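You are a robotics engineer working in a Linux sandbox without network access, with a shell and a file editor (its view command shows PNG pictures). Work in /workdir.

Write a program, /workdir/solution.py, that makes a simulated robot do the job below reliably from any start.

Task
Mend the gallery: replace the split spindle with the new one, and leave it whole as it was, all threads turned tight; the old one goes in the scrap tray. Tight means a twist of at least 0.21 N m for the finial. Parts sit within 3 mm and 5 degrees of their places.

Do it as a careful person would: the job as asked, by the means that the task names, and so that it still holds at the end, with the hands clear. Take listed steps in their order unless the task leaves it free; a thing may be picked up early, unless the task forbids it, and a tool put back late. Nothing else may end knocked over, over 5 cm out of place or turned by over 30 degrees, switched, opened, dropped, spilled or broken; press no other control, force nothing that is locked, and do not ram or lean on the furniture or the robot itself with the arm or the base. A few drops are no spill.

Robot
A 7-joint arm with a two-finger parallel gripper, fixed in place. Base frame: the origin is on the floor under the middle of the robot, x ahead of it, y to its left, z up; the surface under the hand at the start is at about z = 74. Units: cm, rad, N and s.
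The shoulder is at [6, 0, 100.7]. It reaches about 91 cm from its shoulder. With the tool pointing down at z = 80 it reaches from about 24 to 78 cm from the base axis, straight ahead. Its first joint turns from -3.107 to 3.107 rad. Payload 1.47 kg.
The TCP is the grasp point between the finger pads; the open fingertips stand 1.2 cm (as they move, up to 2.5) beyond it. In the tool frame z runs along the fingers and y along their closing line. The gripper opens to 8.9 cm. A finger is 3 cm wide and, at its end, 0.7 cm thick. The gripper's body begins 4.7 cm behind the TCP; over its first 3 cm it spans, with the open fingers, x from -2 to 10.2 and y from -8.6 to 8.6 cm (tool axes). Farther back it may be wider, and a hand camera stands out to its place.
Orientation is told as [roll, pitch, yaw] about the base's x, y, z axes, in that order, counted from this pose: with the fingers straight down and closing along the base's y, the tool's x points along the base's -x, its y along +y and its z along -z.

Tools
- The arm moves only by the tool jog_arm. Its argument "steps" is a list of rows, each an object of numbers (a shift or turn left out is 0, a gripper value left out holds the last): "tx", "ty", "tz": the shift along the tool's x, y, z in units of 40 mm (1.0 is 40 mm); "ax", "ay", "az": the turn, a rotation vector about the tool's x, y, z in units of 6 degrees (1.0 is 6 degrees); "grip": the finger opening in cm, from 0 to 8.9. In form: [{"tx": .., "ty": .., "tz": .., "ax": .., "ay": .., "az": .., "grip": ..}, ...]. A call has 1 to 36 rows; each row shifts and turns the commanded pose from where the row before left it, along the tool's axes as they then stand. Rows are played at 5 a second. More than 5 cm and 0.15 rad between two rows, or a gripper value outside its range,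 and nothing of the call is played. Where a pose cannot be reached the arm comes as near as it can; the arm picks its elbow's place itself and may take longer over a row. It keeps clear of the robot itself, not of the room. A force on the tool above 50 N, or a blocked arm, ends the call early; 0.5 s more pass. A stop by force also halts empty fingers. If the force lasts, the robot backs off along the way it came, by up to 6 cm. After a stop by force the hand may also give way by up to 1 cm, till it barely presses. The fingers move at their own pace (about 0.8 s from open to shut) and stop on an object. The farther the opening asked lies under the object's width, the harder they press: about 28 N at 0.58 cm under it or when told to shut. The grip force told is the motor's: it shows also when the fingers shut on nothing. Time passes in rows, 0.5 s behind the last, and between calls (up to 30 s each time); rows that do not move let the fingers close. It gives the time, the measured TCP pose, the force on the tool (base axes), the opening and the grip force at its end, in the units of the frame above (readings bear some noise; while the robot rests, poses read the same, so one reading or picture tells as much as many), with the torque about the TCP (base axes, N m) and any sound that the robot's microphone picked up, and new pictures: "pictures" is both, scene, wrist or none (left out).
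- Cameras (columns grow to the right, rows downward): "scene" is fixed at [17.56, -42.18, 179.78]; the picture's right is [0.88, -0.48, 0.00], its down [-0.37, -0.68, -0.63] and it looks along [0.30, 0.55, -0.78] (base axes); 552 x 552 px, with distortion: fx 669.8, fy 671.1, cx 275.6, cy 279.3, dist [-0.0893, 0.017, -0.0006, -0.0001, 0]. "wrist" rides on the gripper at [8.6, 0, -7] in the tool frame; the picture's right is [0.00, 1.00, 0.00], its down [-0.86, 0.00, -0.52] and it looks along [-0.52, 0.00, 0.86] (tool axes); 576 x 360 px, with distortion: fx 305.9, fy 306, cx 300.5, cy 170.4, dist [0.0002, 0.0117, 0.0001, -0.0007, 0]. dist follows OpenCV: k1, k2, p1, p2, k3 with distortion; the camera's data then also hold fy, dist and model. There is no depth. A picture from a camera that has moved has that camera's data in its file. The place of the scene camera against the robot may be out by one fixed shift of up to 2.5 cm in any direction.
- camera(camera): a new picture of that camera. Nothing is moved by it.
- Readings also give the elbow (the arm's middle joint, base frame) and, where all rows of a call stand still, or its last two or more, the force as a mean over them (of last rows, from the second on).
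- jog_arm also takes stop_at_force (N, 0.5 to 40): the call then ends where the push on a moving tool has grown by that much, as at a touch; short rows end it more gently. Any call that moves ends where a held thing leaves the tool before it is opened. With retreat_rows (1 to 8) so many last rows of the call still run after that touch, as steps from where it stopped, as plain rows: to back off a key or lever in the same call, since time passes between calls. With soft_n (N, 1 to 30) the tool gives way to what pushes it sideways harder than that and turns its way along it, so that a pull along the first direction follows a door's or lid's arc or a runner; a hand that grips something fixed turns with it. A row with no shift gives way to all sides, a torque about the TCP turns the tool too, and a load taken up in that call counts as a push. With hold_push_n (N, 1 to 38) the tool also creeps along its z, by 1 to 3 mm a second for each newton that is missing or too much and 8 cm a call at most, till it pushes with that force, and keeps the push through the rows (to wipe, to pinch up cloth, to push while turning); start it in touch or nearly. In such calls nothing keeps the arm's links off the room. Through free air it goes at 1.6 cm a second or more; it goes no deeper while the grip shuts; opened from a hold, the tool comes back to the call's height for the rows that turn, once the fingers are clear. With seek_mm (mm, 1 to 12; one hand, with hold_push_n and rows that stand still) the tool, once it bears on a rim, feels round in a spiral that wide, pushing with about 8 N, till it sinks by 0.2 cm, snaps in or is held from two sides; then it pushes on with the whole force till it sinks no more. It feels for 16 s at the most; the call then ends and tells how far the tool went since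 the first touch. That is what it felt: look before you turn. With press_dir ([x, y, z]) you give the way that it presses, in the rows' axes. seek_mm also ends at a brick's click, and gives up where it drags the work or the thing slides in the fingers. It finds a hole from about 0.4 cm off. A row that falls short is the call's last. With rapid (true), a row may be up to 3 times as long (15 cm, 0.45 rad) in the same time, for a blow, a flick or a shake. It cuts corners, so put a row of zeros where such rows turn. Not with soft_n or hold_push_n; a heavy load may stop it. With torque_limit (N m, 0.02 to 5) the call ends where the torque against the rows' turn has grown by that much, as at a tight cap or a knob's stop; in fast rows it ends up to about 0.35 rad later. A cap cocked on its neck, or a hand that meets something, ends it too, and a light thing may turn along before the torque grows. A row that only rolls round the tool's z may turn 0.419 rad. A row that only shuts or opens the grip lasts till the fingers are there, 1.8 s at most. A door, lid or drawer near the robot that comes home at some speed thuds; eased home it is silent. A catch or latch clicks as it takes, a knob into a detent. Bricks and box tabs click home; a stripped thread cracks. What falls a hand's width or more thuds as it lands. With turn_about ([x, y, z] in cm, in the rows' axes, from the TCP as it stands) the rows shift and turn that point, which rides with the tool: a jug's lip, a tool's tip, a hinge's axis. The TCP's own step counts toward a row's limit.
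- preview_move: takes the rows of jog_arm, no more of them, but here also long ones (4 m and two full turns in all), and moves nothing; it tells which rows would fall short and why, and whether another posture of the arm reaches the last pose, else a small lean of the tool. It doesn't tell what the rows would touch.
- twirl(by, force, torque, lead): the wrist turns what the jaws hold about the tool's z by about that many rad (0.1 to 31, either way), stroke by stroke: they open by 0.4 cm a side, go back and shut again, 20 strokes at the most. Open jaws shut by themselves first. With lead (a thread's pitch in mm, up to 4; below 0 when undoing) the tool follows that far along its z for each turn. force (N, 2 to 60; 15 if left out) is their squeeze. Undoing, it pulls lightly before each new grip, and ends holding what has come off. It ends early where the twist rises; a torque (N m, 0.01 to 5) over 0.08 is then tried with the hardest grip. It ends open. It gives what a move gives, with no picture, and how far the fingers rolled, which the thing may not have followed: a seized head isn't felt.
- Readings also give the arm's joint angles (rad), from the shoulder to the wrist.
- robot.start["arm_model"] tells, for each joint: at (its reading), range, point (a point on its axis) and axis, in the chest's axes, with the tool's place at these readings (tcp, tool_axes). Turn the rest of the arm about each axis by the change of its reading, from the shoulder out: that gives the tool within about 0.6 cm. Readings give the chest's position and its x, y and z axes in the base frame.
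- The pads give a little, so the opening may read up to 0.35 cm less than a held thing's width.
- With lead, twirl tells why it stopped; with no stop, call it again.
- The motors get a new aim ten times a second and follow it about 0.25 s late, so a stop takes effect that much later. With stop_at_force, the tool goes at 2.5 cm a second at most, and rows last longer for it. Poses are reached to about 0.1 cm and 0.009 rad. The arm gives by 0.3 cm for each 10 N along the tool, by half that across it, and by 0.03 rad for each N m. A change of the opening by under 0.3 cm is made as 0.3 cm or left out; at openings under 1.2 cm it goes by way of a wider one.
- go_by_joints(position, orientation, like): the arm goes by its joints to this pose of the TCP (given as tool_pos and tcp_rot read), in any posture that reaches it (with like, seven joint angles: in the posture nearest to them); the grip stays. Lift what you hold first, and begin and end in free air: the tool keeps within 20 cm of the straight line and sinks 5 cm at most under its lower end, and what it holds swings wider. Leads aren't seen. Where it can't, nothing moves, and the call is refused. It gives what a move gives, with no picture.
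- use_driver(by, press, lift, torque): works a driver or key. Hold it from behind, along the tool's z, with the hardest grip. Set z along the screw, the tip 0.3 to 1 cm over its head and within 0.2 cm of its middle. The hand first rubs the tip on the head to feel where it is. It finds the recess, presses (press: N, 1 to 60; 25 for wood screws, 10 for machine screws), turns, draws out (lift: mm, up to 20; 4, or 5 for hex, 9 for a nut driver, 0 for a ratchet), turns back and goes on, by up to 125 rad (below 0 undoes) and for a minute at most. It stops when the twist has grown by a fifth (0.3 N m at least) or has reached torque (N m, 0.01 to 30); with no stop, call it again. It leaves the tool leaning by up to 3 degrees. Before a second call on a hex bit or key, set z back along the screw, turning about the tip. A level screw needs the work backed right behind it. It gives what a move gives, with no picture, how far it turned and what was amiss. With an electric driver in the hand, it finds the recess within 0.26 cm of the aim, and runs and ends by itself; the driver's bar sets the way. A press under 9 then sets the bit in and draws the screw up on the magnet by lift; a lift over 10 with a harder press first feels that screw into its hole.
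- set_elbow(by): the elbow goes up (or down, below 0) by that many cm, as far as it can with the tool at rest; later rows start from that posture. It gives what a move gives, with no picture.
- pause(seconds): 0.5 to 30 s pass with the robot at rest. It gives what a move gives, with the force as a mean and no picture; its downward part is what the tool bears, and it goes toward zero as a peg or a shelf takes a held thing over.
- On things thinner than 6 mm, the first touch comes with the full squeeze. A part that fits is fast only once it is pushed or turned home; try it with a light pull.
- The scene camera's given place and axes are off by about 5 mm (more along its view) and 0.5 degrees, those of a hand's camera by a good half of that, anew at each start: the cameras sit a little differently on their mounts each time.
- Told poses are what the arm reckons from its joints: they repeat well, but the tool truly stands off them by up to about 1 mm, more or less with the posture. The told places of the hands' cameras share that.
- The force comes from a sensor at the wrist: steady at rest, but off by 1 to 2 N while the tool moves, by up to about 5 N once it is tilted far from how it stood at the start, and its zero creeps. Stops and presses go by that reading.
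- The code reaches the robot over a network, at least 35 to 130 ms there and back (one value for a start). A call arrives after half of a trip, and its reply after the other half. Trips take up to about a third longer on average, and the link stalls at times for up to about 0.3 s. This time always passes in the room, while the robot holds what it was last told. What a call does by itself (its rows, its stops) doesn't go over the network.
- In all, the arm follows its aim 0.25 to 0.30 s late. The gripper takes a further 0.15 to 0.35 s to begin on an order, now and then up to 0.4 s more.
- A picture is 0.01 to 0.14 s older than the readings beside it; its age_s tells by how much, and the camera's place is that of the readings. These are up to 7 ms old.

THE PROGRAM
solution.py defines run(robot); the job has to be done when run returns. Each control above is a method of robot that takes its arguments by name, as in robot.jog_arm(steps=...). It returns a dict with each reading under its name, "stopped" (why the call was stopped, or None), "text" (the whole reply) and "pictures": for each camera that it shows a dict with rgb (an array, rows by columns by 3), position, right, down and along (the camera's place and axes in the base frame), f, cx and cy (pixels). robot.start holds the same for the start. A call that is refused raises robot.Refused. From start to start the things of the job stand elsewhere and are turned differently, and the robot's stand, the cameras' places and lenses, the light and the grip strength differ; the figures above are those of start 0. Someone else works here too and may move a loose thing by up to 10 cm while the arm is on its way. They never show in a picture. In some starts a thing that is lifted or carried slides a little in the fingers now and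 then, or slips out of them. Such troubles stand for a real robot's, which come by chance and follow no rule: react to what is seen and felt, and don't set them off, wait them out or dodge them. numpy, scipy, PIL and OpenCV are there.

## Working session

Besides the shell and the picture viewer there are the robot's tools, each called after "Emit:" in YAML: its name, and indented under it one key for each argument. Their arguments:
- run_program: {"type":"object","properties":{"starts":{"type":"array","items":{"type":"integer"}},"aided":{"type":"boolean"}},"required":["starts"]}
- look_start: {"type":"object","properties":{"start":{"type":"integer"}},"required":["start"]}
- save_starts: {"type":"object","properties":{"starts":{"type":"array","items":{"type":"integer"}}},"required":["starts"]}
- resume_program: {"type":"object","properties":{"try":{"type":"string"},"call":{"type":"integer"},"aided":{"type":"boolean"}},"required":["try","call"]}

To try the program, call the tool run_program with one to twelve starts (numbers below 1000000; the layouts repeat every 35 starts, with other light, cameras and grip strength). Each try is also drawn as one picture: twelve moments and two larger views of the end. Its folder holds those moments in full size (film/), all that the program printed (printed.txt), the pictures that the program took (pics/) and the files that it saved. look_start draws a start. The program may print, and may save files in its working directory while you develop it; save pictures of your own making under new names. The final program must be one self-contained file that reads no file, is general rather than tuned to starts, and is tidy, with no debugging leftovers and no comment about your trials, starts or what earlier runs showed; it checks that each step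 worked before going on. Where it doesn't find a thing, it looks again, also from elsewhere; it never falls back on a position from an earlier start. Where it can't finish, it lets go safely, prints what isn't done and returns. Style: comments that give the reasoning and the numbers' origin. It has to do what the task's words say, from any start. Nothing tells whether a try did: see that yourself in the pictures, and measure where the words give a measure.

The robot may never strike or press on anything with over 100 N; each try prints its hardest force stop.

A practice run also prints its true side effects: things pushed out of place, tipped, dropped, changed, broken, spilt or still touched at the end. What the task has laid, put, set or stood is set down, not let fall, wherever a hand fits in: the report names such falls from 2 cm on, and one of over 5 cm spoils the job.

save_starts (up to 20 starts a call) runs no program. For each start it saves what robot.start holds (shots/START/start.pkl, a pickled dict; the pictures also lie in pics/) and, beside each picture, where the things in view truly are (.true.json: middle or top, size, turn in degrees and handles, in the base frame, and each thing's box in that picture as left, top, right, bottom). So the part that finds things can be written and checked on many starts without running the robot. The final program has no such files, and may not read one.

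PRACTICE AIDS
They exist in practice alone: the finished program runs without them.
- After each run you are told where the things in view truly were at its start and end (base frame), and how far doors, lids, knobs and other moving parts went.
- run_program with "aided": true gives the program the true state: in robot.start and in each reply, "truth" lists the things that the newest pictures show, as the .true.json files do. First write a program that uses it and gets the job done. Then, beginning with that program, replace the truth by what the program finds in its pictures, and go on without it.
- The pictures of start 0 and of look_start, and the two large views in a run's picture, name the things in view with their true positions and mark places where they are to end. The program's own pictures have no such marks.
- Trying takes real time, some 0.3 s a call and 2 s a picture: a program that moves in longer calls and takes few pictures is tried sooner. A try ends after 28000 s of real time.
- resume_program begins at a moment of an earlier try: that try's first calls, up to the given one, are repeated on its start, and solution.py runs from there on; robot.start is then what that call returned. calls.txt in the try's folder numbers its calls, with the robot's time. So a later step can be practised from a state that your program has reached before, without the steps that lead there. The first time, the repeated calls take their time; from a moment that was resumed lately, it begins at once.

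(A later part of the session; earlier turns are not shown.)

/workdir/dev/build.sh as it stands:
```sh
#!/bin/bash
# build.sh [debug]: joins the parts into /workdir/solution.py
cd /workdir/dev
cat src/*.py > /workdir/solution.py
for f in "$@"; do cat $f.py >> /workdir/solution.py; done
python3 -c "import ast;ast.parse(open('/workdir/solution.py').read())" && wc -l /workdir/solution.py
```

Emit:
run_program:
  starts: [111,112,113,114,115,116,117,118,119,120,121,122]

```text
start 111: the program ran to its end; ended at 773 s after 437 calls; force stops 0; side effects: none; picture: runs/053_start111/film.png
truly, at the start (base frame, cm): spindle middle [53.0, 46.0, 78.5], turned -90.0 degrees; spindle middle [53.0, 41.0, 78.5], turned -90.0 degrees; spindle middle [53.0, 36.0, 78.5], turned -90.0 degrees; spindle middle [62.6, 56.3, 78.7], turned -75.0 degrees; spindle middle [53.0, 26.0, 78.5], turned -90.0 degrees; top rail middle [53.0, 36.0, 82.0], turned -90.0 degrees; capping middle [53.0, 36.0, 83.2], turned -90.0 degrees; finial middle [53.0, 51.0, 85.7], turned -90.0 degrees; finial middle [53.0, 21.0, 85.7], turned -90.0 degrees; split spindle middle [53.0, 31.0, 78.5], turned -90.0 degrees; scrap tray top [57.0, 6.0, 74.4], turned -90.0 degrees
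truly, at the end (base frame, cm): spindle middle [53.0, 46.0, 78.5], turned -90.0 degrees; spindle middle [53.0, 41.0, 78.5], turned -90.0 degrees; spindle middle [53.0, 36.0, 78.5], turned -90.0 degrees; spindle middle [53.0, 31.0, 78.5], turned -121.0 degrees; spindle middle [53.0, 26.0, 78.5], turned -90.0 degrees; top rail middle [52.9, 36.0, 82.0], turned -90.0 degrees; capping middle [53.0, 35.9, 83.2], turned -90.0 degrees; finial middle [53.0, 51.0, 85.7], turned 18.0 degrees; finial middle [53.0, 21.0, 85.7], turned 28.0 degrees; split spindle middle [55.3, 6.1, 75.3], turned -90.0 degrees; scrap tray top [57.0, 6.0, 74.4], turned -90.0 degrees; spindle block middle [62.6, 56.3, 75.2], turned -70.0 degrees; scrap tray middle [57.0, 6.0, 75.7], turned -90.0 degrees; leaflet middle [82.5, 26.0, 87.3], turned -100.0 degrees

start 112: the program ran to its end; ended at 1040 s after 533 calls; force stops 0; side effects: none; picture: runs/053_start112/film.png
truly, at the start (base frame, cm): spindle middle [73.5, -1.4, 78.5], turned -135.0 degrees; spindle middle [70.0, -4.9, 78.5], turned -135.0 degrees; spindle middle [66.5, -8.5, 78.5], turned -135.0 degrees; spindle middle [86.0, 15.0, 78.7], turned -105.0 degrees; spindle middle [59.4, -15.5, 78.5], turned -135.0 degrees; top rail middle [66.5, -8.5, 82.0], turned -135.0 degrees; capping middle [66.5, -8.5, 83.2], turned -135.0 degrees; finial middle [77.1, 2.1, 85.7], turned -135.0 degrees; finial middle [55.9, -19.1, 85.7], turned -135.0 degrees; split spindle middle [62.9, -12.0, 78.5], turned -135.0 degrees; scrap tray top [48.1, -32.5, 74.4], turned -135.0 degrees; scrap tray middle [48.1, -32.5, 75.7], turned -135.0 degrees
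truly, at the end (base frame, cm): spindle middle [73.5, -1.4, 78.5], turned -135.0 degrees; spindle middle [70.0, -4.9, 78.5], turned -135.0 degrees; spindle middle [66.5, -8.5, 78.5], turned -135.0 degrees; spindle middle [62.9, -12.0, 78.5], turned -159.0 degrees; spindle middle [59.4, -15.5, 78.5], turned -135.0 degrees; top rail middle [66.5, -8.5, 82.0], turned -135.0 degrees; capping middle [66.6, -8.5, 83.2], turned -135.0 degrees; finial middle [77.1, 2.1, 85.7], turned -4.0 degrees; finial middle [55.9, -19.1, 85.7], turned 4.0 degrees; split spindle middle [46.9, -31.3, 75.3], turned -135.0 degrees; scrap tray top [48.2, -32.6, 74.4], turned -135.0 degrees; spindle block middle [86.0, 15.0, 75.2], turned -100.0 degrees; scrap tray middle [48.2, -32.6, 75.7], turned -135.0 degrees
Mishap: the capping has slipped out of the fingers.

start 113: the program ran to its end; ended at 804 s after 441 calls; force stops 0; side effects: none; picture: runs/053_start113/film.png
truly, at the start (base frame, cm): spindle middle [58.0, 41.0, 78.5], turned -90.0 degrees; spindle middle [58.0, 36.0, 78.5], turned -90.0 degrees; spindle middle [58.0, 31.0, 78.5], turned -90.0 degrees; spindle middle [53.8, 58.3, 78.7], turned -71.0 degrees; spindle middle [58.0, 21.0, 78.5], turned -90.0 degrees; top rail middle [58.0, 31.0, 82.0], turned -90.0 degrees; capping middle [58.0, 31.0, 83.2], turned -90.0 degrees; finial middle [58.0, 46.0, 85.7], turned -90.0 degrees; finial middle [58.0, 16.0, 85.7], turned -90.0 degrees; split spindle middle [58.0, 26.0, 78.5], turned -90.0 degrees; scrap tray top [62.0, 1.0, 74.4], turned -90.0 degrees
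truly, at the end (base frame, cm): spindle middle [58.0, 41.0, 78.5], turned -90.0 degrees; spindle middle [58.0, 36.0, 78.5], turned -90.0 degrees; spindle middle [58.0, 31.0, 78.5], turned -90.0 degrees; spindle middle [58.0, 26.0, 78.5], turned -123.0 degrees; spindle middle [58.0, 21.0, 78.5], turned -90.0 degrees; capping middle [58.1, 31.1, 83.2], turned -90.0 degrees; finial middle [58.0, 46.0, 85.7], turned 21.0 degrees; finial middle [58.0, 16.0, 85.7], turned 70.0 degrees; split spindle middle [60.4, 1.0, 75.3], turned -90.0 degrees; scrap tray top [62.1, 1.0, 74.4], turned -90.0 degrees; spindle block middle [53.7, 58.4, 75.2], turned -66.0 degrees; scrap tray middle [62.1, 1.0, 75.7], turned -90.0 degrees

start 114: the program ran to its end; ended at 785 s after 418 calls; force stops 0; side effects: none; picture: runs/053_start114/film.png
truly, at the start (base frame, cm): spindle middle [58.0, 41.0, 78.5], turned -90.0 degrees; spindle middle [58.0, 36.0, 78.5], turned -90.0 degrees; spindle middle [58.0, 31.0, 78.5], turned -90.0 degrees; spindle middle [69.1, 51.5, 78.7], turned -96.0 degrees; spindle middle [58.0, 21.0, 78.5], turned -90.0 degrees; top rail middle [58.0, 31.0, 82.0], turned -90.0 degrees; capping middle [58.0, 31.0, 83.2], turned -90.0 degrees; finial middle [58.0, 46.0, 85.7], turned -90.0 degrees; finial middle [58.0, 16.0, 85.7], turned -90.0 degrees; split spindle middle [58.0, 26.0, 78.5], turned -90.0 degrees; scrap tray top [62.0, 1.0, 74.4], turned -90.0 degrees; scrap tray middle [62.0, 1.0, 75.7], turned -90.0 degrees
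truly, at the end (base frame, cm): spindle middle [58.0, 41.0, 78.5], turned -90.0 degrees; spindle middle [58.0, 36.0, 78.5], turned -90.0 degrees; spindle middle [58.0, 31.0, 78.5], turned -90.0 degrees; spindle middle [58.0, 26.0, 78.5], turned -136.0 degrees; spindle middle [58.0, 21.0, 78.5], turned -90.0 degrees; top rail middle [58.0, 30.9, 82.0], turned -90.0 degrees; capping middle [58.1, 30.9, 83.2], turned -90.0 degrees; finial middle [58.0, 46.0, 85.7], turned 26.0 degrees; finial middle [58.0, 16.0, 85.7], turned 29.0 degrees; split spindle middle [60.4, 1.0, 75.3], turned -90.0 degrees; scrap tray top [62.1, 1.0, 74.4], turned -90.0 degrees; spindle block middle [69.1, 51.5, 75.2], turned -91.0 degrees; scrap tray middle [62.1, 1.0, 75.7], turned -90.0 degrees; leaflet middle [84.5, 38.2, 87.3], turned -92.0 degrees

start 115: the program ran to its end; ended at 811 s after 419 calls; force stops 0; side effects: none; picture: runs/053_start115/film.png
truly, at the start (base frame, cm): spindle middle [59.4, -15.5, 78.5], turned -135.0 degrees; spindle middle [55.9, -19.1, 78.5], turned -135.0 degrees; spindle middle [52.3, -22.6, 78.5], turned -135.0 degrees; spindle middle [63.5, 3.9, 78.7], turned -170.0 degrees; spindle middle [45.3, -29.7, 78.5], turned -135.0 degrees; top rail middle [52.3, -22.6, 82.0], turned -135.0 degrees; capping middle [52.3, -22.6, 83.2], turned -135.0 degrees; finial middle [62.9, -12.0, 85.7], turned -135.0 degrees; finial middle [41.7, -33.2, 85.7], turned -135.0 degrees; split spindle middle [48.8, -26.2, 78.5], turned -135.0 degrees; scrap tray top [34.0, -46.7, 74.4], turned -135.0 degrees; spindle block middle [63.5, 3.9, 75.2], turned -165.0 degrees
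truly, at the end (base frame, cm): spindle middle [59.4, -15.5, 78.5], turned -135.0 degrees; spindle middle [55.9, -19.1, 78.5], turned -135.0 degrees; spindle middle [52.3, -22.6, 78.5], turned -135.0 degrees; spindle middle [48.8, -26.1, 78.5], turned 140.0 degrees; spindle middle [45.3, -29.7, 78.5], turned -135.0 degrees; top rail middle [52.3, -22.7, 82.0], turned -135.0 degrees; capping middle [52.4, -22.7, 83.2], turned -135.0 degrees; finial middle [62.9, -12.0, 85.7], turned -75.0 degrees; finial middle [41.7, -33.2, 85.7], turned -18.0 degrees; split spindle middle [32.8, -45.4, 75.3], turned -136.0 degrees; scrap tray top [34.0, -46.7, 74.4], turned -135.0 degrees; spindle block middle [63.5, 3.9, 75.2], turned -165.0 degrees; scrap tray middle [34.0, -46.7, 75.7], turned -135.0 degrees; leaflet middle [77.9, -37.6, 87.3], turned -144.0 degrees

start 116: the program ran to its end; ended at 785 s after 429 calls; force stops 0; side effects: none; picture: runs/053_start116/film.png
truly, at the start (base frame, cm): spindle middle [48.0, 46.0, 78.5], turned -90.0 degrees; spindle middle [48.0, 41.0, 78.5], turned -90.0 degrees; spindle middle [48.0, 36.0, 78.5], turned -90.0 degrees; spindle middle [57.6, 64.0, 78.7], turned -96.0 degrees; spindle middle [48.0, 26.0, 78.5], turned -90.0 degrees; top rail middle [48.0, 36.0, 82.0], turned -90.0 degrees; capping middle [48.0, 36.0, 83.2], turned -90.0 degrees; finial middle [48.0, 51.0, 85.7], turned -90.0 degrees; finial middle [48.0, 21.0, 85.7], turned -90.0 degrees; split spindle middle [48.0, 31.0, 78.5], turned -90.0 degrees; scrap tray top [52.0, 6.0, 74.4], turned -90.0 degrees
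truly, at the end (base frame, cm): spindle middle [48.0, 46.0, 78.5], turned -90.0 degrees; spindle middle [48.0, 41.0, 78.5], turned -90.0 degrees; spindle middle [48.0, 36.0, 78.5], turned -90.0 degrees; spindle middle [48.0, 31.0, 78.5], turned -148.0 degrees; spindle middle [48.0, 26.0, 78.5], turned -90.0 degrees; top rail middle [48.1, 36.0, 82.0], turned -90.0 degrees; capping middle [48.0, 36.0, 83.2], turned -90.0 degrees; finial middle [48.0, 51.0, 85.7], turned 26.0 degrees; finial middle [48.0, 21.0, 85.7], turned 27.0 degrees; split spindle middle [50.5, 6.0, 75.3], turned -90.0 degrees; scrap tray top [52.0, 6.0, 74.4], turned -90.0 degrees; scrap tray middle [52.0, 6.0, 75.7], turned -90.0 degrees; spindle block middle [57.6, 64.0, 75.2], turned -91.0 degrees

start 117: the program ran to its end; ended at 777 s after 423 calls; force stops 0; side effects: none; picture: runs/053_start117/film.png
truly, at the start (base frame, cm): spindle middle [63.0, 31.0, 78.5], turned -90.0 degrees; spindle middle [63.0, 26.0, 78.5], turned -90.0 degrees; spindle middle [63.0, 21.0, 78.5], turned -90.0 degrees; spindle middle [61.7, 52.1, 78.7], turned -96.0 degrees; spindle middle [63.0, 11.0, 78.5], turned -90.0 degrees; top rail middle [63.0, 21.0, 82.0], turned -90.0 degrees; capping middle [63.0, 21.0, 83.2], turned -90.0 degrees; finial middle [63.0, 36.0, 85.7], turned -90.0 degrees; finial middle [63.0, 6.0, 85.7], turned -90.0 degrees; split spindle middle [63.0, 16.0, 78.5], turned -90.0 degrees; scrap tray top [67.0, -9.0, 74.4], turned -90.0 degrees
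truly, at the end (base frame, cm): spindle middle [63.0, 31.0, 78.5], turned -90.0 degrees; spindle middle [63.0, 26.0, 78.5], turned -90.0 degrees; spindle middle [63.0, 21.0, 78.5], turned -90.0 degrees; spindle middle [63.0, 16.0, 78.5], turned -139.0 degrees; spindle middle [63.0, 11.0, 78.5], turned -90.0 degrees; top rail middle [63.1, 20.9, 82.0], turned -90.0 degrees; capping middle [63.0, 21.0, 83.2], turned -90.0 degrees; finial middle [63.0, 36.0, 85.7], turned 29.0 degrees; finial middle [63.0, 6.0, 85.7], turned 31.0 degrees; split spindle middle [65.2, -8.9, 75.3], turned -90.0 degrees; scrap tray top [67.0, -9.0, 74.4], turned -90.0 degrees; spindle block middle [61.7, 52.1, 75.2], turned -91.0 degrees; scrap tray middle [67.0, -9.0, 75.7], turned -90.0 degrees

start 118: the program ran to its end; ended at 1035 s after 503 calls; force stops 0; side effects: none; picture: runs/053_start118/film.png
truly, at the start (base frame, cm): spindle middle [58.0, 46.0, 78.5], turned -90.0 degrees; spindle middle [58.0, 41.0, 78.5], turned -90.0 degrees; spindle middle [58.0, 36.0, 78.5], turned -90.0 degrees; spindle middle [46.8, 50.7, 78.7], turned -111.0 degrees; spindle middle [58.0, 26.0, 78.5], turned -90.0 degrees; top rail middle [58.0, 36.0, 82.0], turned -90.0 degrees; capping middle [58.0, 36.0, 83.2], turned -90.0 degrees; finial middle [58.0, 51.0, 85.7], turned -90.0 degrees; finial middle [58.0, 21.0, 85.7], turned -90.0 degrees; split spindle middle [58.0, 31.0, 78.5], turned -90.0 degrees; scrap tray top [62.0, 6.0, 74.4], turned -90.0 degrees; spindle block middle [46.8, 50.7, 75.2], turned -106.0 degrees
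truly, at the end (base frame, cm): spindle middle [58.0, 46.0, 78.5], turned -90.0 degrees; spindle middle [58.0, 41.0, 78.5], turned -90.0 degrees; spindle middle [58.0, 36.0, 78.5], turned -90.0 degrees; spindle middle [58.0, 31.0, 78.5], turned -161.0 degrees; spindle middle [58.0, 26.0, 78.5], turned -90.0 degrees; top rail middle [58.1, 36.1, 82.0], turned -90.0 degrees; capping middle [58.0, 36.0, 83.2], turned -90.0 degrees; finial middle [58.0, 51.0, 85.7], turned 4.0 degrees; finial middle [58.0, 21.0, 85.7], turned 27.0 degrees; split spindle middle [60.9, 6.0, 75.3], turned -90.0 degrees; scrap tray top [62.0, 6.0, 74.4], turned -90.0 degrees; spindle block middle [46.8, 50.7, 75.2], turned -106.0 degrees; scrap tray middle [62.0, 6.0, 75.7], turned -90.0 degrees

start 119: the program ran to its end; ended at 1088 s after 540 calls; force stops 0; side effects: none; picture: runs/053_start119/film.png
truly, at the start (base frame, cm): spindle middle [58.0, 46.0, 78.5], turned -90.0 degrees; spindle middle [58.0, 41.0, 78.5], turned -90.0 degrees; spindle middle [58.0, 36.0, 78.5], turned -90.0 degrees; spindle middle [50.2, 56.3, 78.7], turned -68.0 degrees; spindle middle [58.0, 26.0, 78.5], turned -90.0 degrees; top rail middle [58.0, 36.0, 82.0], turned -90.0 degrees; capping middle [58.0, 36.0, 83.2], turned -90.0 degrees; finial middle [58.0, 51.0, 85.7], turned -90.0 degrees; finial middle [58.0, 21.0, 85.7], turned -90.0 degrees; split spindle middle [58.0, 31.0, 78.5], turned -90.0 degrees; scrap tray top [62.0, 6.0, 74.4], turned -90.0 degrees
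truly, at the end (base frame, cm): spindle middle [58.0, 46.0, 78.5], turned -90.0 degrees; spindle middle [58.0, 41.0, 78.5], turned -90.0 degrees; spindle middle [58.0, 36.0, 78.5], turned -90.0 degrees; spindle middle [58.0, 31.0, 78.5], turned -121.0 degrees; spindle middle [58.0, 26.0, 78.5], turned -90.0 degrees; top rail middle [58.0, 36.1, 82.0], turned -90.0 degrees; capping middle [58.0, 36.1, 83.2], turned -90.0 degrees; finial middle [58.0, 51.0, 85.7], turned 3.0 degrees; finial middle [58.0, 21.0, 85.7], turned 88.0 degrees; split spindle middle [60.6, 6.1, 75.3], turned -90.0 degrees; scrap tray top [62.1, 6.0, 74.4], turned -90.0 degrees; spindle block middle [50.2, 56.3, 75.2], turned -63.0 degrees; scrap tray middle [62.1, 6.0, 75.7], turned -90.0 degrees

start 120: the program ran to its end; ended at 328 s after 161 calls; force stops 0; side effects: none; picture: runs/053_start120/film.png
truly, at the start (base frame, cm): spindle middle [48.0, 41.0, 78.5], turned -90.0 degrees; spindle middle [48.0, 36.0, 78.5], turned -90.0 degrees; spindle middle [48.0, 31.0, 78.5], turned -90.0 degrees; spindle middle [46.9, 60.2, 78.7], turned -75.0 degrees; spindle middle [48.0, 21.0, 78.5], turned -90.0 degrees; top rail middle [48.0, 31.0, 82.0], turned -90.0 degrees; capping middle [48.0, 31.0, 83.2], turned -90.0 degrees; finial middle [48.0, 46.0, 85.7], turned -90.0 degrees; finial middle [48.0, 16.0, 85.7], turned -90.0 degrees; split spindle middle [48.0, 26.0, 78.5], turned -90.0 degrees; scrap tray top [52.0, 1.0, 74.4], turned -90.0 degrees
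truly, at the end (base frame, cm): spindle middle [48.0, 31.0, 78.5], turned -90.0 degrees; spindle middle [46.9, 60.2, 78.7], turned -75.0 degrees; spindle middle [48.0, 21.0, 78.5], turned -90.0 degrees; top rail middle [48.0, 31.0, 82.0], turned -90.0 degrees; capping middle [48.0, 31.0, 83.2], turned -90.0 degrees; finial middle [48.0, 46.0, 85.7], turned -146.0 degrees; finial middle [37.0, 2.1, 75.9], turned -124.0 degrees; split spindle middle [48.0, 26.0, 78.5], turned -90.0 degrees; scrap tray top [52.0, 1.0, 74.4], turned -90.0 degrees; spindle block middle [46.9, 60.2, 75.2], turned -70.0 degrees; leaflet middle [79.7, 31.1, 87.3], turned -88.0 degrees
Not done, as a finial does not come off its stud: take off the second finial; take off the capping; take off the top rail; put the split spindle in the scrap tray; fit the new spindle; put on the top rail; put on the capping; screw on the first finial; screw on the second finial; see the gallery whole.

start 121: the program ran to its end; ended at 834 s after 429 calls; force stops 0; side effects: none; picture: runs/053_start121/film.png
truly, at the start (base frame, cm): spindle middle [48.0, 41.0, 78.5], turned -90.0 degrees; spindle middle [48.0, 36.0, 78.5], turned -90.0 degrees; spindle middle [48.0, 31.0, 78.5], turned -90.0 degrees; spindle middle [52.9, 56.7, 78.7], turned -94.0 degrees; spindle middle [48.0, 21.0, 78.5], turned -90.0 degrees; top rail middle [48.0, 31.0, 82.0], turned -90.0 degrees; capping middle [48.0, 31.0, 83.2], turned -90.0 degrees; finial middle [48.0, 46.0, 85.7], turned -90.0 degrees; finial middle [48.0, 16.0, 85.7], turned -90.0 degrees; split spindle middle [48.0, 26.0, 78.5], turned -90.0 degrees; scrap tray top [52.0, 1.0, 74.4], turned -90.0 degrees; leaflet middle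 [75.6, 25.0, 87.3], turned -98.0 degrees; scrap tray middle [52.0, 1.0, 75.7], turned -90.0 degrees
truly, at the end (base frame, cm): spindle middle [48.0, 41.0, 78.5], turned -90.0 degrees; spindle middle [48.0, 36.0, 78.5], turned -90.0 degrees; spindle middle [48.0, 31.0, 78.5], turned -90.0 degrees; spindle middle [48.0, 26.0, 78.5], turned -145.0 degrees; spindle middle [48.0, 21.0, 78.5], turned -90.0 degrees; top rail middle [48.0, 30.9, 82.0], turned -90.0 degrees; capping middle [48.1, 31.1, 83.2], turned -90.0 degrees; finial middle [48.0, 46.0, 85.7], turned 23.0 degrees; finial middle [48.0, 16.0, 85.7], turned 26.0 degrees; split spindle middle [50.3, 1.1, 75.3], turned -90.0 degrees; scrap tray top [52.1, 1.0, 74.4], turned -90.0 degrees; spindle block middle [52.9, 56.7, 75.2], turned -89.0 degrees; scrap tray middle [52.1, 1.0, 75.7], turned -90.0 degrees; leaflet middle [75.6, 25.0, 87.3], turned -98.0 degrees

start 122: the program ran to its end; ended at 825 s after 433 calls; force stops 0; side effects: none; picture: runs/053_start122/film.png
truly, at the start (base frame, cm): spindle middle [48.0, 31.0, 78.5], turned -90.0 degrees; spindle middle [48.0, 26.0, 78.5], turned -90.0 degrees; spindle middle [48.0, 21.0, 78.5], turned -90.0 degrees; spindle middle [39.8, 51.4, 78.7], turned -108.0 degrees; spindle middle [48.0, 11.0, 78.5], turned -90.0 degrees; top rail middle [48.0, 21.0, 82.0], turned -90.0 degrees; capping middle [48.0, 21.0, 83.2], turned -90.0 degrees; finial middle [48.0, 36.0, 85.7], turned -90.0 degrees; finial middle [48.0, 6.0, 85.7], turned -90.0 degrees; split spindle middle [48.0, 16.0, 78.5], turned -90.0 degrees; scrap tray top [52.0, -9.0, 74.4], turned -90.0 degrees; scrap tray middle [52.0, -9.0, 75.7], turned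 -90.0 degrees
truly, at the end (base frame, cm): spindle middle [48.0, 31.0, 78.5], turned -90.0 degrees; spindle middle [48.0, 26.0, 78.5], turned -90.0 degrees; spindle middle [48.0, 21.0, 78.5], turned -90.0 degrees; spindle middle [48.0, 16.0, 78.5], turned -164.0 degrees; spindle middle [48.0, 11.0, 78.5], turned -90.0 degrees; top rail middle [48.1, 21.1, 82.0], turned -90.0 degrees; capping middle [48.0, 21.1, 83.2], turned -90.0 degrees; finial middle [48.0, 36.0, 85.7], turned 23.0 degrees; finial middle [48.0, 6.0, 85.7], turned 33.0 degrees; split spindle middle [50.7, -8.9, 75.3], turned -90.0 degrees; scrap tray top [52.1, -9.0, 74.4], turned -90.0 degrees; spindle block middle [39.8, 51.4, 75.2], turned -103.0 degrees; scrap tray middle [52.1, -9.0, 75.7], turned -90.0 degrees; leaflet middle [78.8, 29.7, 87.3], turned -107.0 degrees
```

View /workdir/runs/053_start120/film.png

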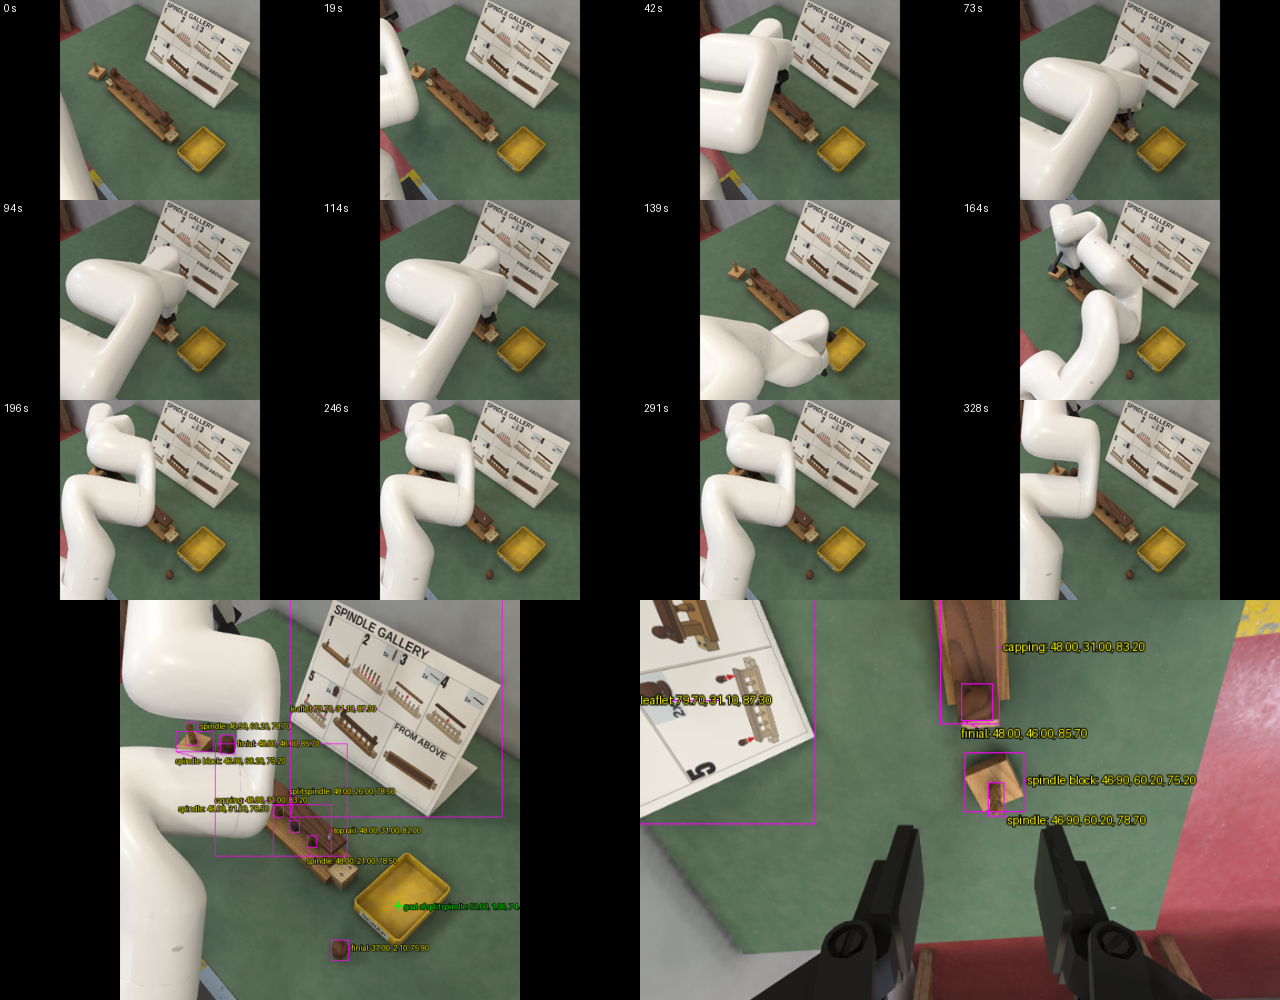

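```bash
cd /workdir; awk '{d=$2-p; p=$2; printf "%s:%s(%.1f) ", $1, substr($4,1,3), d} END{print ""}' runs/053_start120/calls.txt; cd dev; ./build.sh debug
```

```text
1:jog(0.8) 2:go_(3.0) 3:jog(4.4) 4:jog(1.2) 5:cam(0.1) 6:jog(3.2) 7:jog(1.2) 8:cam(0.1) 9:jog(3.7) 10:jog(1.2) 11:cam(0.1) 12:jog(2.6) 13:jog(1.2) 14:cam(0.1) 15:jog(3.9) 16:jog(1.2) 17:cam(0.1) 18:jog(5.8) 19:jog(1.3) 20:cam(0.0) 21:jog(6.9) 22:jog(3.0) 23:jog(0.9) 24:jog(8.1) 25:jog(0.8) 26:jog(1.2) 27:jog(0.9) 28:jog(1.2) 29:jog(0.8) 30:jog(2.0) 31:jog(1.3) 32:jog(1.4) 33:jog(3.2) 34:jog(1.1) 35:jog(3.2) 36:jog(1.4) 37:jog(3.2) 38:jog(1.2) 39:jog(3.3) 40:jog(1.4) 41:jog(3.2) 42:jog(1.3) 43:jog(3.2) 44:jog(1.4) 45:jog(3.2) 46:jog(1.5) 47:jog(3.2) 48:jog(1.4) 49:jog(3.4) 50:jog(1.2) 51:jog(3.2) 52:jog(1.2) 53:jog(3.5) 54:jog(1.4) 55:jog(3.2) 56:jog(1.2) 57:jog(3.3) 58:jog(1.2) 59:jog(3.2) 60:jog(1.4) 61:jog(3.3) 62:jog(1.6) 63:jog(6.7) 64:jog(2.2) 65:jog(2.5) 66:jog(1.4) 67:jog(1.3) 68:jog(4.5) 69:jog(0.9) 70:jog(1.2) 71:jog(0.8) 72:jog(1.2) 73:jog(0.8) 74:jog(2.1) 75:jog(1.2) 76:jog(1.8) 77:jog(3.2) 78:jog(1.5) 79:jog(3.2) 80:jog(1.2) 81:jog(3.3) 82:jog(1.2) 83:jog(3.2) 84:jog(1.4) 85:jog(3.2) 86:jog(1.5) 87:jog(3.2) 88:jog(1.4) 89:jog(3.2) 90:jog(1.3) 91:jog(3.3) 92:jog(1.5) 93:jog(3.2) 94:jog(1.2) 95:jog(3.3) 96:jog(1.2) 97:jog(3.2) 98:jog(1.2) 99:jog(3.3) 100:jog(1.4) 101:jog(3.2) 102:jog(1.2) 103:jog(3.4) 104:jog(1.4) 105:jog(3.2) 106:jog(1.1) 107:jog(0.9) 108:jog(1.2) 109:jog(3.2) 110:jog(1.2) 111:jog(3.4) 112:jog(1.1) 113:jog(0.8) 114:jog(1.2) 115:jog(3.4) 116:jog(1.4) 117:jog(3.3) 118:jog(1.0) 119:jog(0.9) 120:jog(1.2) 121:jog(3.2) 122:jog(1.5) 123:jog(3.2) 124:jog(1.1) 125:jog(0.8) 126:jog(1.2) 127:jog(3.3) 128:jog(1.4) 129:jog(3.2) 130:jog(1.1) 131:jog(0.9) 132:jog(1.2) 133:jog(3.2) 134:jog(1.4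) 135:jog(3.4) 136:jog(1.0) 137:jog(0.9) 138:jog(1.2) 139:jog(3.2) 140:jog(1.2) 141:jog(3.3) 142:jog(1.1) 143:jog(0.8) 144:jog(1.2) 145:jog(3.3) 146:jog(1.2) 147:jog(3.2) 148:jog(1.0) 149:jog(0.9) 150:jog(1.2) 151:jog(3.2) 152:jog(1.5) 153:jog(3.2) 154:jog(1.1) 155:jog(0.8) 156:jog(1.2) 157:jog(3.4) 158:jog(1.2) 159:jog(1.3) 160:jog(1.2) 161:jog(1.8) 
1579 /workdir/solution.py
```

Emit:
run_program:
  starts: [120]
  aided: true

```text
start 120: the program ran to its end; ended at 835 s after 448 calls; force stops 0; side effects: none; picture: runs/054_start120/film.png
truly, at the start (base frame, cm): spindle middle [48.0, 41.0, 78.5], turned -90.0 degrees; spindle middle [48.0, 36.0, 78.5], turned -90.0 degrees; spindle middle [48.0, 31.0, 78.5], turned -90.0 degrees; spindle middle [46.9, 60.2, 78.7], turned -75.0 degrees; spindle middle [48.0, 21.0, 78.5], turned -90.0 degrees; top rail middle [48.0, 31.0, 82.0], turned -90.0 degrees; capping middle [48.0, 31.0, 83.2], turned -90.0 degrees; finial middle [48.0, 46.0, 85.7], turned -90.0 degrees; finial middle [48.0, 16.0, 85.7], turned -90.0 degrees; split spindle middle [48.0, 26.0, 78.5], turned -90.0 degrees; scrap tray top [52.0, 1.0, 74.4], turned -90.0 degrees
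truly, at the end (base frame, cm): spindle middle [48.0, 41.0, 78.5], turned -90.0 degrees; spindle middle [48.0, 36.0, 78.5], turned -90.0 degrees; spindle middle [48.0, 31.0, 78.5], turned -90.0 degrees; spindle middle [48.0, 26.0, 78.5], turned -129.0 degrees; spindle middle [48.0, 21.0, 78.5], turned -90.0 degrees; capping middle [48.0, 31.0, 83.2], turned -90.0 degrees; finial middle [48.0, 46.0, 85.7], turned 25.0 degrees; finial middle [48.0, 16.0, 85.7], turned 26.0 degrees; split spindle middle [50.3, 0.9, 75.3], turned -90.0 degrees; scrap tray top [52.0, 1.0, 74.4], turned -90.0 degrees; spindle block middle [46.8, 60.3, 75.2], turned -70.0 degrees; scrap tray middle [52.0, 1.0, 75.7], turned -90.0 degrees
```

```bash
cd /workdir; awk '/^> unscrew/{c++} c==2 && /^  #/{print; if(++n>22) exit}' runs/054_start120/log.txt | sed -E 's/ q \[[^]]*\]//' | cut -c1-170
cat > solution.py <<'EOF'
def run(robot):
    s = robot.start
    print({k: s.get(k) for k in ('t', 'tool_pos', 'tcp_rot', 'ft_force', 'moment', 'finger_gap', 'grip_force', 'stopped')})
    r = robot.jog_arm(steps=[{}, {}, {}], pictures='both')
    print({k: r.get(k) for k in ('ft_force', 'moment', 'finger_gap', 'grip_force')})
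    print([(t['centre'], t['yaw'], t['tilt']) for t in r.get('truth', []) if t['name'] == 'finial'])
EOF
```

```text
  #68 jog_arm 19  151.000 [48.1, 46.07, 91.96] F [-0.6, 0.2, -0.9] M [-0.03, -0.1, 0.01] gap 4.640 0.000 
  #69 jog_arm 1  152.000 [48.1, 46.05, 89.5] F [-0.1, 0.5, -0.5] M [-0.08, -0.03, 0.01] gap 4.640 0.100 
  #70 jog_arm 3  153.200 [48.12, 46.03, 89.51] F [-0.3, 0.3, -0.4] M [-0.05, -0.05, 0.01] gap 4.640 0.000 
  #71 jog_arm 1  154.000 [48.02, 46.08, 89.47] F [-0.6, 0.4, 0.3] M [-0.06, -0.1, 0.01] gap 4.640 0.000 
  #72 jog_arm 3  155.300 [48.05, 46.09, 89.53] F [-0.5, 0.3, 0.2] M [-0.05, -0.08, 0.01] gap 4.640 0.000 
  #73 jog_arm 1  156.100 [47.99, 46.03, 89.47] F [-0.5, 0.0, -0.5] M [0.0, -0.08, 0.0] gap 4.640 0.100 
  #74 jog_arm 7 {'stop_at_force': 5} 158.100 [47.97, 46.06, 86.54] F [-0.6, 0.5, -0.4] M [-0.07, -0.09, 0.0] gap 4.640 0.000 
  #75 jog_arm 3  159.300 [47.99, 46.05, 86.55] F [-0.4, 0.5, -0.4] M [-0.07, -0.07, 0.01] gap 4.640 0.100 
  #76 jog_arm 1  161.300 [48.02, 46.05, 86.56] F [1.0, 1.1, -0.3] M [-0.02, -0.15, 0.0] gap 2.730 28.300 
  #77 jog_arm 13  164.500 [48.04, 46.01, 86.63] F [0.2, -1.8, -0.2] M [-0.08, -0.11, 0.01] gap 2.670 27.800 
  #78 jog_arm 1  165.700 [48.03, 46.04, 86.64] F [-0.4, 0.0, -0.5] M [-0.01, -0.08, 0.01] gap 3.750 0.300 
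  #79 jog_arm 13  169.000 [48.03, 46.07, 86.62] F [-0.5, 0.0, -0.6] M [-0.01, -0.09, 0.0] gap 3.750 0.100 
  #80 jog_arm 1  170.400 [48.02, 46.09, 86.63] F [-0.8, -0.1, -0.4] M [0.0, -0.08, -0.02] gap 2.730 28.000 
  #81 jog_arm 13  173.600 [48.06, 46.02, 86.75] F [0.8, -1.0, -0.4] M [-0.02, -0.12, 0.03] gap 2.730 28.100 
  #82 jog_arm 1  174.800 [47.97, 46.09, 86.73] F [-0.7, -0.2, -0.5] M [0.03, -0.11, 0.0] gap 3.750 0.000 
  #83 jog_arm 13  178.100 [47.96, 46.05, 86.7] F [-0.5, 0.0, 0.0] M [-0.01, -0.1, 0.0] gap 3.750 0.100 
  #84 jog_arm 1  179.500 [47.99, 46.08, 86.73] F [-0.2, 0.0, 0.1] M [0.0, -0.07, 0.0] gap 2.730 27.900 
  #85 jog_arm 13  182.700 [48.07, 46.0, 86.82] F [0.9, -1.2, -0.3] M [-0.15, -0.03, 0.0] gap 2.730 27.800 
  #86 jog_arm 1  183.900 [48.0, 46.08, 86.81] F [-0.4, 0.2, -0.4] M [-0.04, -0.07, 0.0] gap 3.750 0.200 
  #87 jog_arm 13  187.100 [48.01, 46.03, 86.75] F [-0.6, 0.2, -0.6] M [-0.04, -0.1, 0.0] gap 3.750 0.100 
  #88 jog_arm 1  188.600 [48.01, 46.05, 86.79] F [-0.7, 0.5, -0.2] M [-0.06, -0.05, 0.0] gap 2.730 27.800 
  #89 jog_arm 13  191.800 [48.05, 46.03, 86.9] F [1.0, -1.3, -0.4] M [-0.04, -0.11, 0.02] gap 2.730 28.300 
  #90 jog_arm 1  193.000 [48.0, 46.07, 86.91] F [-0.2, 0.2, -0.2] M [-0.03, -0.04, 0.0] gap 3.670 0.000 
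```

Emit:
resume_program:
  try: "053_start120"
  call: 77
  aided: true

```text
start 120: the program ran to its end; ended at 166 s after 1 calls; force stops 0; side effects: gallery finial1 is still touched; picture: runs/055_start120/film.png
truly, at the start (base frame, cm): spindle middle [48.0, 41.0, 78.5], turned -90.0 degrees; spindle middle [48.0, 36.0, 78.5], turned -90.0 degrees; spindle middle [48.0, 31.0, 78.5], turned -90.0 degrees; spindle middle [46.9, 60.2, 78.7], turned -75.0 degrees; spindle middle [48.0, 21.0, 78.5], turned -90.0 degrees; top rail middle [48.0, 31.0, 82.0], turned -90.0 degrees; capping middle [48.0, 31.0, 83.2], turned -90.0 degrees; finial middle [48.0, 46.0, 85.7], turned -90.0 degrees; finial middle [48.0, 16.0, 85.7], turned -90.0 degrees; split spindle middle [48.0, 26.0, 78.5], turned -90.0 degrees; scrap tray top [52.0, 1.0, 74.4], turned -90.0 degrees
truly, at the end (base frame, cm): spindle middle [48.0, 41.0, 78.5], turned -90.0 degrees; spindle middle [48.0, 36.0, 78.5], turned -90.0 degrees; spindle middle [48.0, 31.0, 78.5], turned -90.0 degrees; spindle middle [46.9, 60.2, 78.7], turned -75.0 degrees; top rail middle [48.0, 31.0, 82.0], turned -90.0 degrees; capping middle [48.0, 31.0, 83.2], turned -90.0 degrees; finial middle [48.0, 46.0, 85.7], turned -151.0 degrees; finial middle [37.0, 2.1, 75.9], turned -124.0 degrees; scrap tray top [52.0, 1.0, 74.4], turned -90.0 degrees; spindle block middle [46.9, 60.2, 75.2], turned -70.0 degrees; leaflet middle [79.7, 31.1, 87.3], turned -88.0 degrees
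{'t': 164.2, 'tool_pos': [48.05, 45.98, 86.59], 'tcp_rot': [0.002, 0.002, 0.189], 'ft_force': [-1.1, 0.2, -0.5], 'moment': [-0.13, -0.14, -0.25], 'finger_gap': 2.73, 'grip_force': 27.6, 'stopped': None}
{'ft_force': [-1.2, 0.7, -0.4], 'moment': [0.09, -0.13, -0.08], 'finger_gap': 2.73, 'grip_force': 27.7}
[([48.0, 46.0, 85.7], -151.0, 0), ([37.0, 2.1, 75.9], -124.0, 0)]
```

Emit:
resume_program:
  try: "053_start120"
  call: 85
  aided: true

```text
start 120: the program ran to its end; ended at 184 s after 1 calls; force stops 0; side effects: gallery finial1 is still touched; picture: runs/056_start120/film.png
truly, at the start (base frame, cm): spindle middle [48.0, 41.0, 78.5], turned -90.0 degrees; spindle middle [48.0, 36.0, 78.5], turned -90.0 degrees; spindle middle [48.0, 31.0, 78.5], turned -90.0 degrees; spindle middle [46.9, 60.2, 78.7], turned -75.0 degrees; spindle middle [48.0, 21.0, 78.5], turned -90.0 degrees; top rail middle [48.0, 31.0, 82.0], turned -90.0 degrees; capping middle [48.0, 31.0, 83.2], turned -90.0 degrees; finial middle [48.0, 46.0, 85.7], turned -90.0 degrees; finial middle [48.0, 16.0, 85.7], turned -90.0 degrees; split spindle middle [48.0, 26.0, 78.5], turned -90.0 degrees; scrap tray top [52.0, 1.0, 74.4], turned -90.0 degrees
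truly, at the end (base frame, cm): spindle middle [48.0, 41.0, 78.5], turned -90.0 degrees; spindle middle [48.0, 36.0, 78.5], turned -90.0 degrees; spindle middle [48.0, 31.0, 78.5], turned -90.0 degrees; spindle middle [46.9, 60.2, 78.7], turned -75.0 degrees; top rail middle [48.0, 31.0, 82.0], turned -90.0 degrees; capping middle [48.0, 31.0, 83.2], turned -90.0 degrees; finial middle [48.0, 46.0, 85.7], turned -151.0 degrees; finial middle [37.0, 2.1, 75.9], turned -124.0 degrees; scrap tray top [52.0, 1.0, 74.4], turned -90.0 degrees; spindle block middle [46.9, 60.2, 75.2], turned -70.0 degrees; leaflet middle [79.7, 31.1, 87.3], turned -88.0 degrees
{'t': 182.4, 'tool_pos': [48.05, 45.98, 86.77], 'tcp_rot': [0.0, -0.002, 0.187], 'ft_force': [-0.3, -0.2, -0.4], 'moment': [-0.12, -0.1, -0.23], 'finger_gap': 2.73, 'grip_force': 27.6, 'stopped': None}
{'ft_force': [-0.1, 0.0, -0.5], 'moment': [0.2, -0.05, -0.07], 'finger_gap': 2.73, 'grip_force': 27.9}
[([48.0, 46.0, 85.7], -151.0, 0), ([37.0, 2.1, 75.9], -124.0, 0)]
```

```bash
cd /workdir/dev; ls; ls src; cat build.sh; wc -l src/*.py; cat /workdir/solution.py | head -60
```

```text
aided.py
build.sh
cand.py
cand2.py
cand3.py
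col.py
cover.pkl
cover.py
cover2.py
debug.py
dims.py
dims2.py
e1.py
e2.py
e3.py
e4.py
e5.py
e6.py
e7.py
exp1.py
exp2.py
exp3.py
exp4.py
exp_head.py
grip_ov.py
m50.png
m52.png
m52b.png
m97.png
mont.py
off.py
solution_047.py
src
src_022
src_027
src_034
src_043
src_047
src_052
summ.py
t_aslant.py
t_coarse.py
t_drop.py
topdown.py
vis.py
vm.py
why.py
xlib.py
a_geom.py
b_vision.py
c_arm.py
d_bench.py
e_hand.py
f_job.py
#!/bin/bash
# build.sh [debug]: joins the parts into /workdir/solution.py
cd /workdir/dev
cat src/*.py > /workdir/solution.py
for f in "$@"; do cat $f.py >> /workdir/solution.py; done
python3 -c "import ast;ast.parse(open('/workdir/solution.py').read())" && wc -l /workdir/solution.py
  179 src/a_geom.py
  190 src/b_vision.py
  179 src/c_arm.py
  108 src/d_bench.py
  305 src/e_hand.py
  483 src/f_job.py
 1444 total
def run(robot):
    s = robot.start
    print({k: s.get(k) for k in ('t', 'tool_pos', 'tcp_rot', 'ft_force', 'moment', 'finger_gap', 'grip_force', 'stopped')})
    r = robot.jog_arm(steps=[{}, {}, {}], pictures='both')
    print({k: r.get(k) for k in ('ft_force', 'moment', 'finger_gap', 'grip_force')})
    print([(t['centre'], t['yaw'], t['tilt']) for t in r.get('truth', []) if t['name'] == 'finial'])
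```

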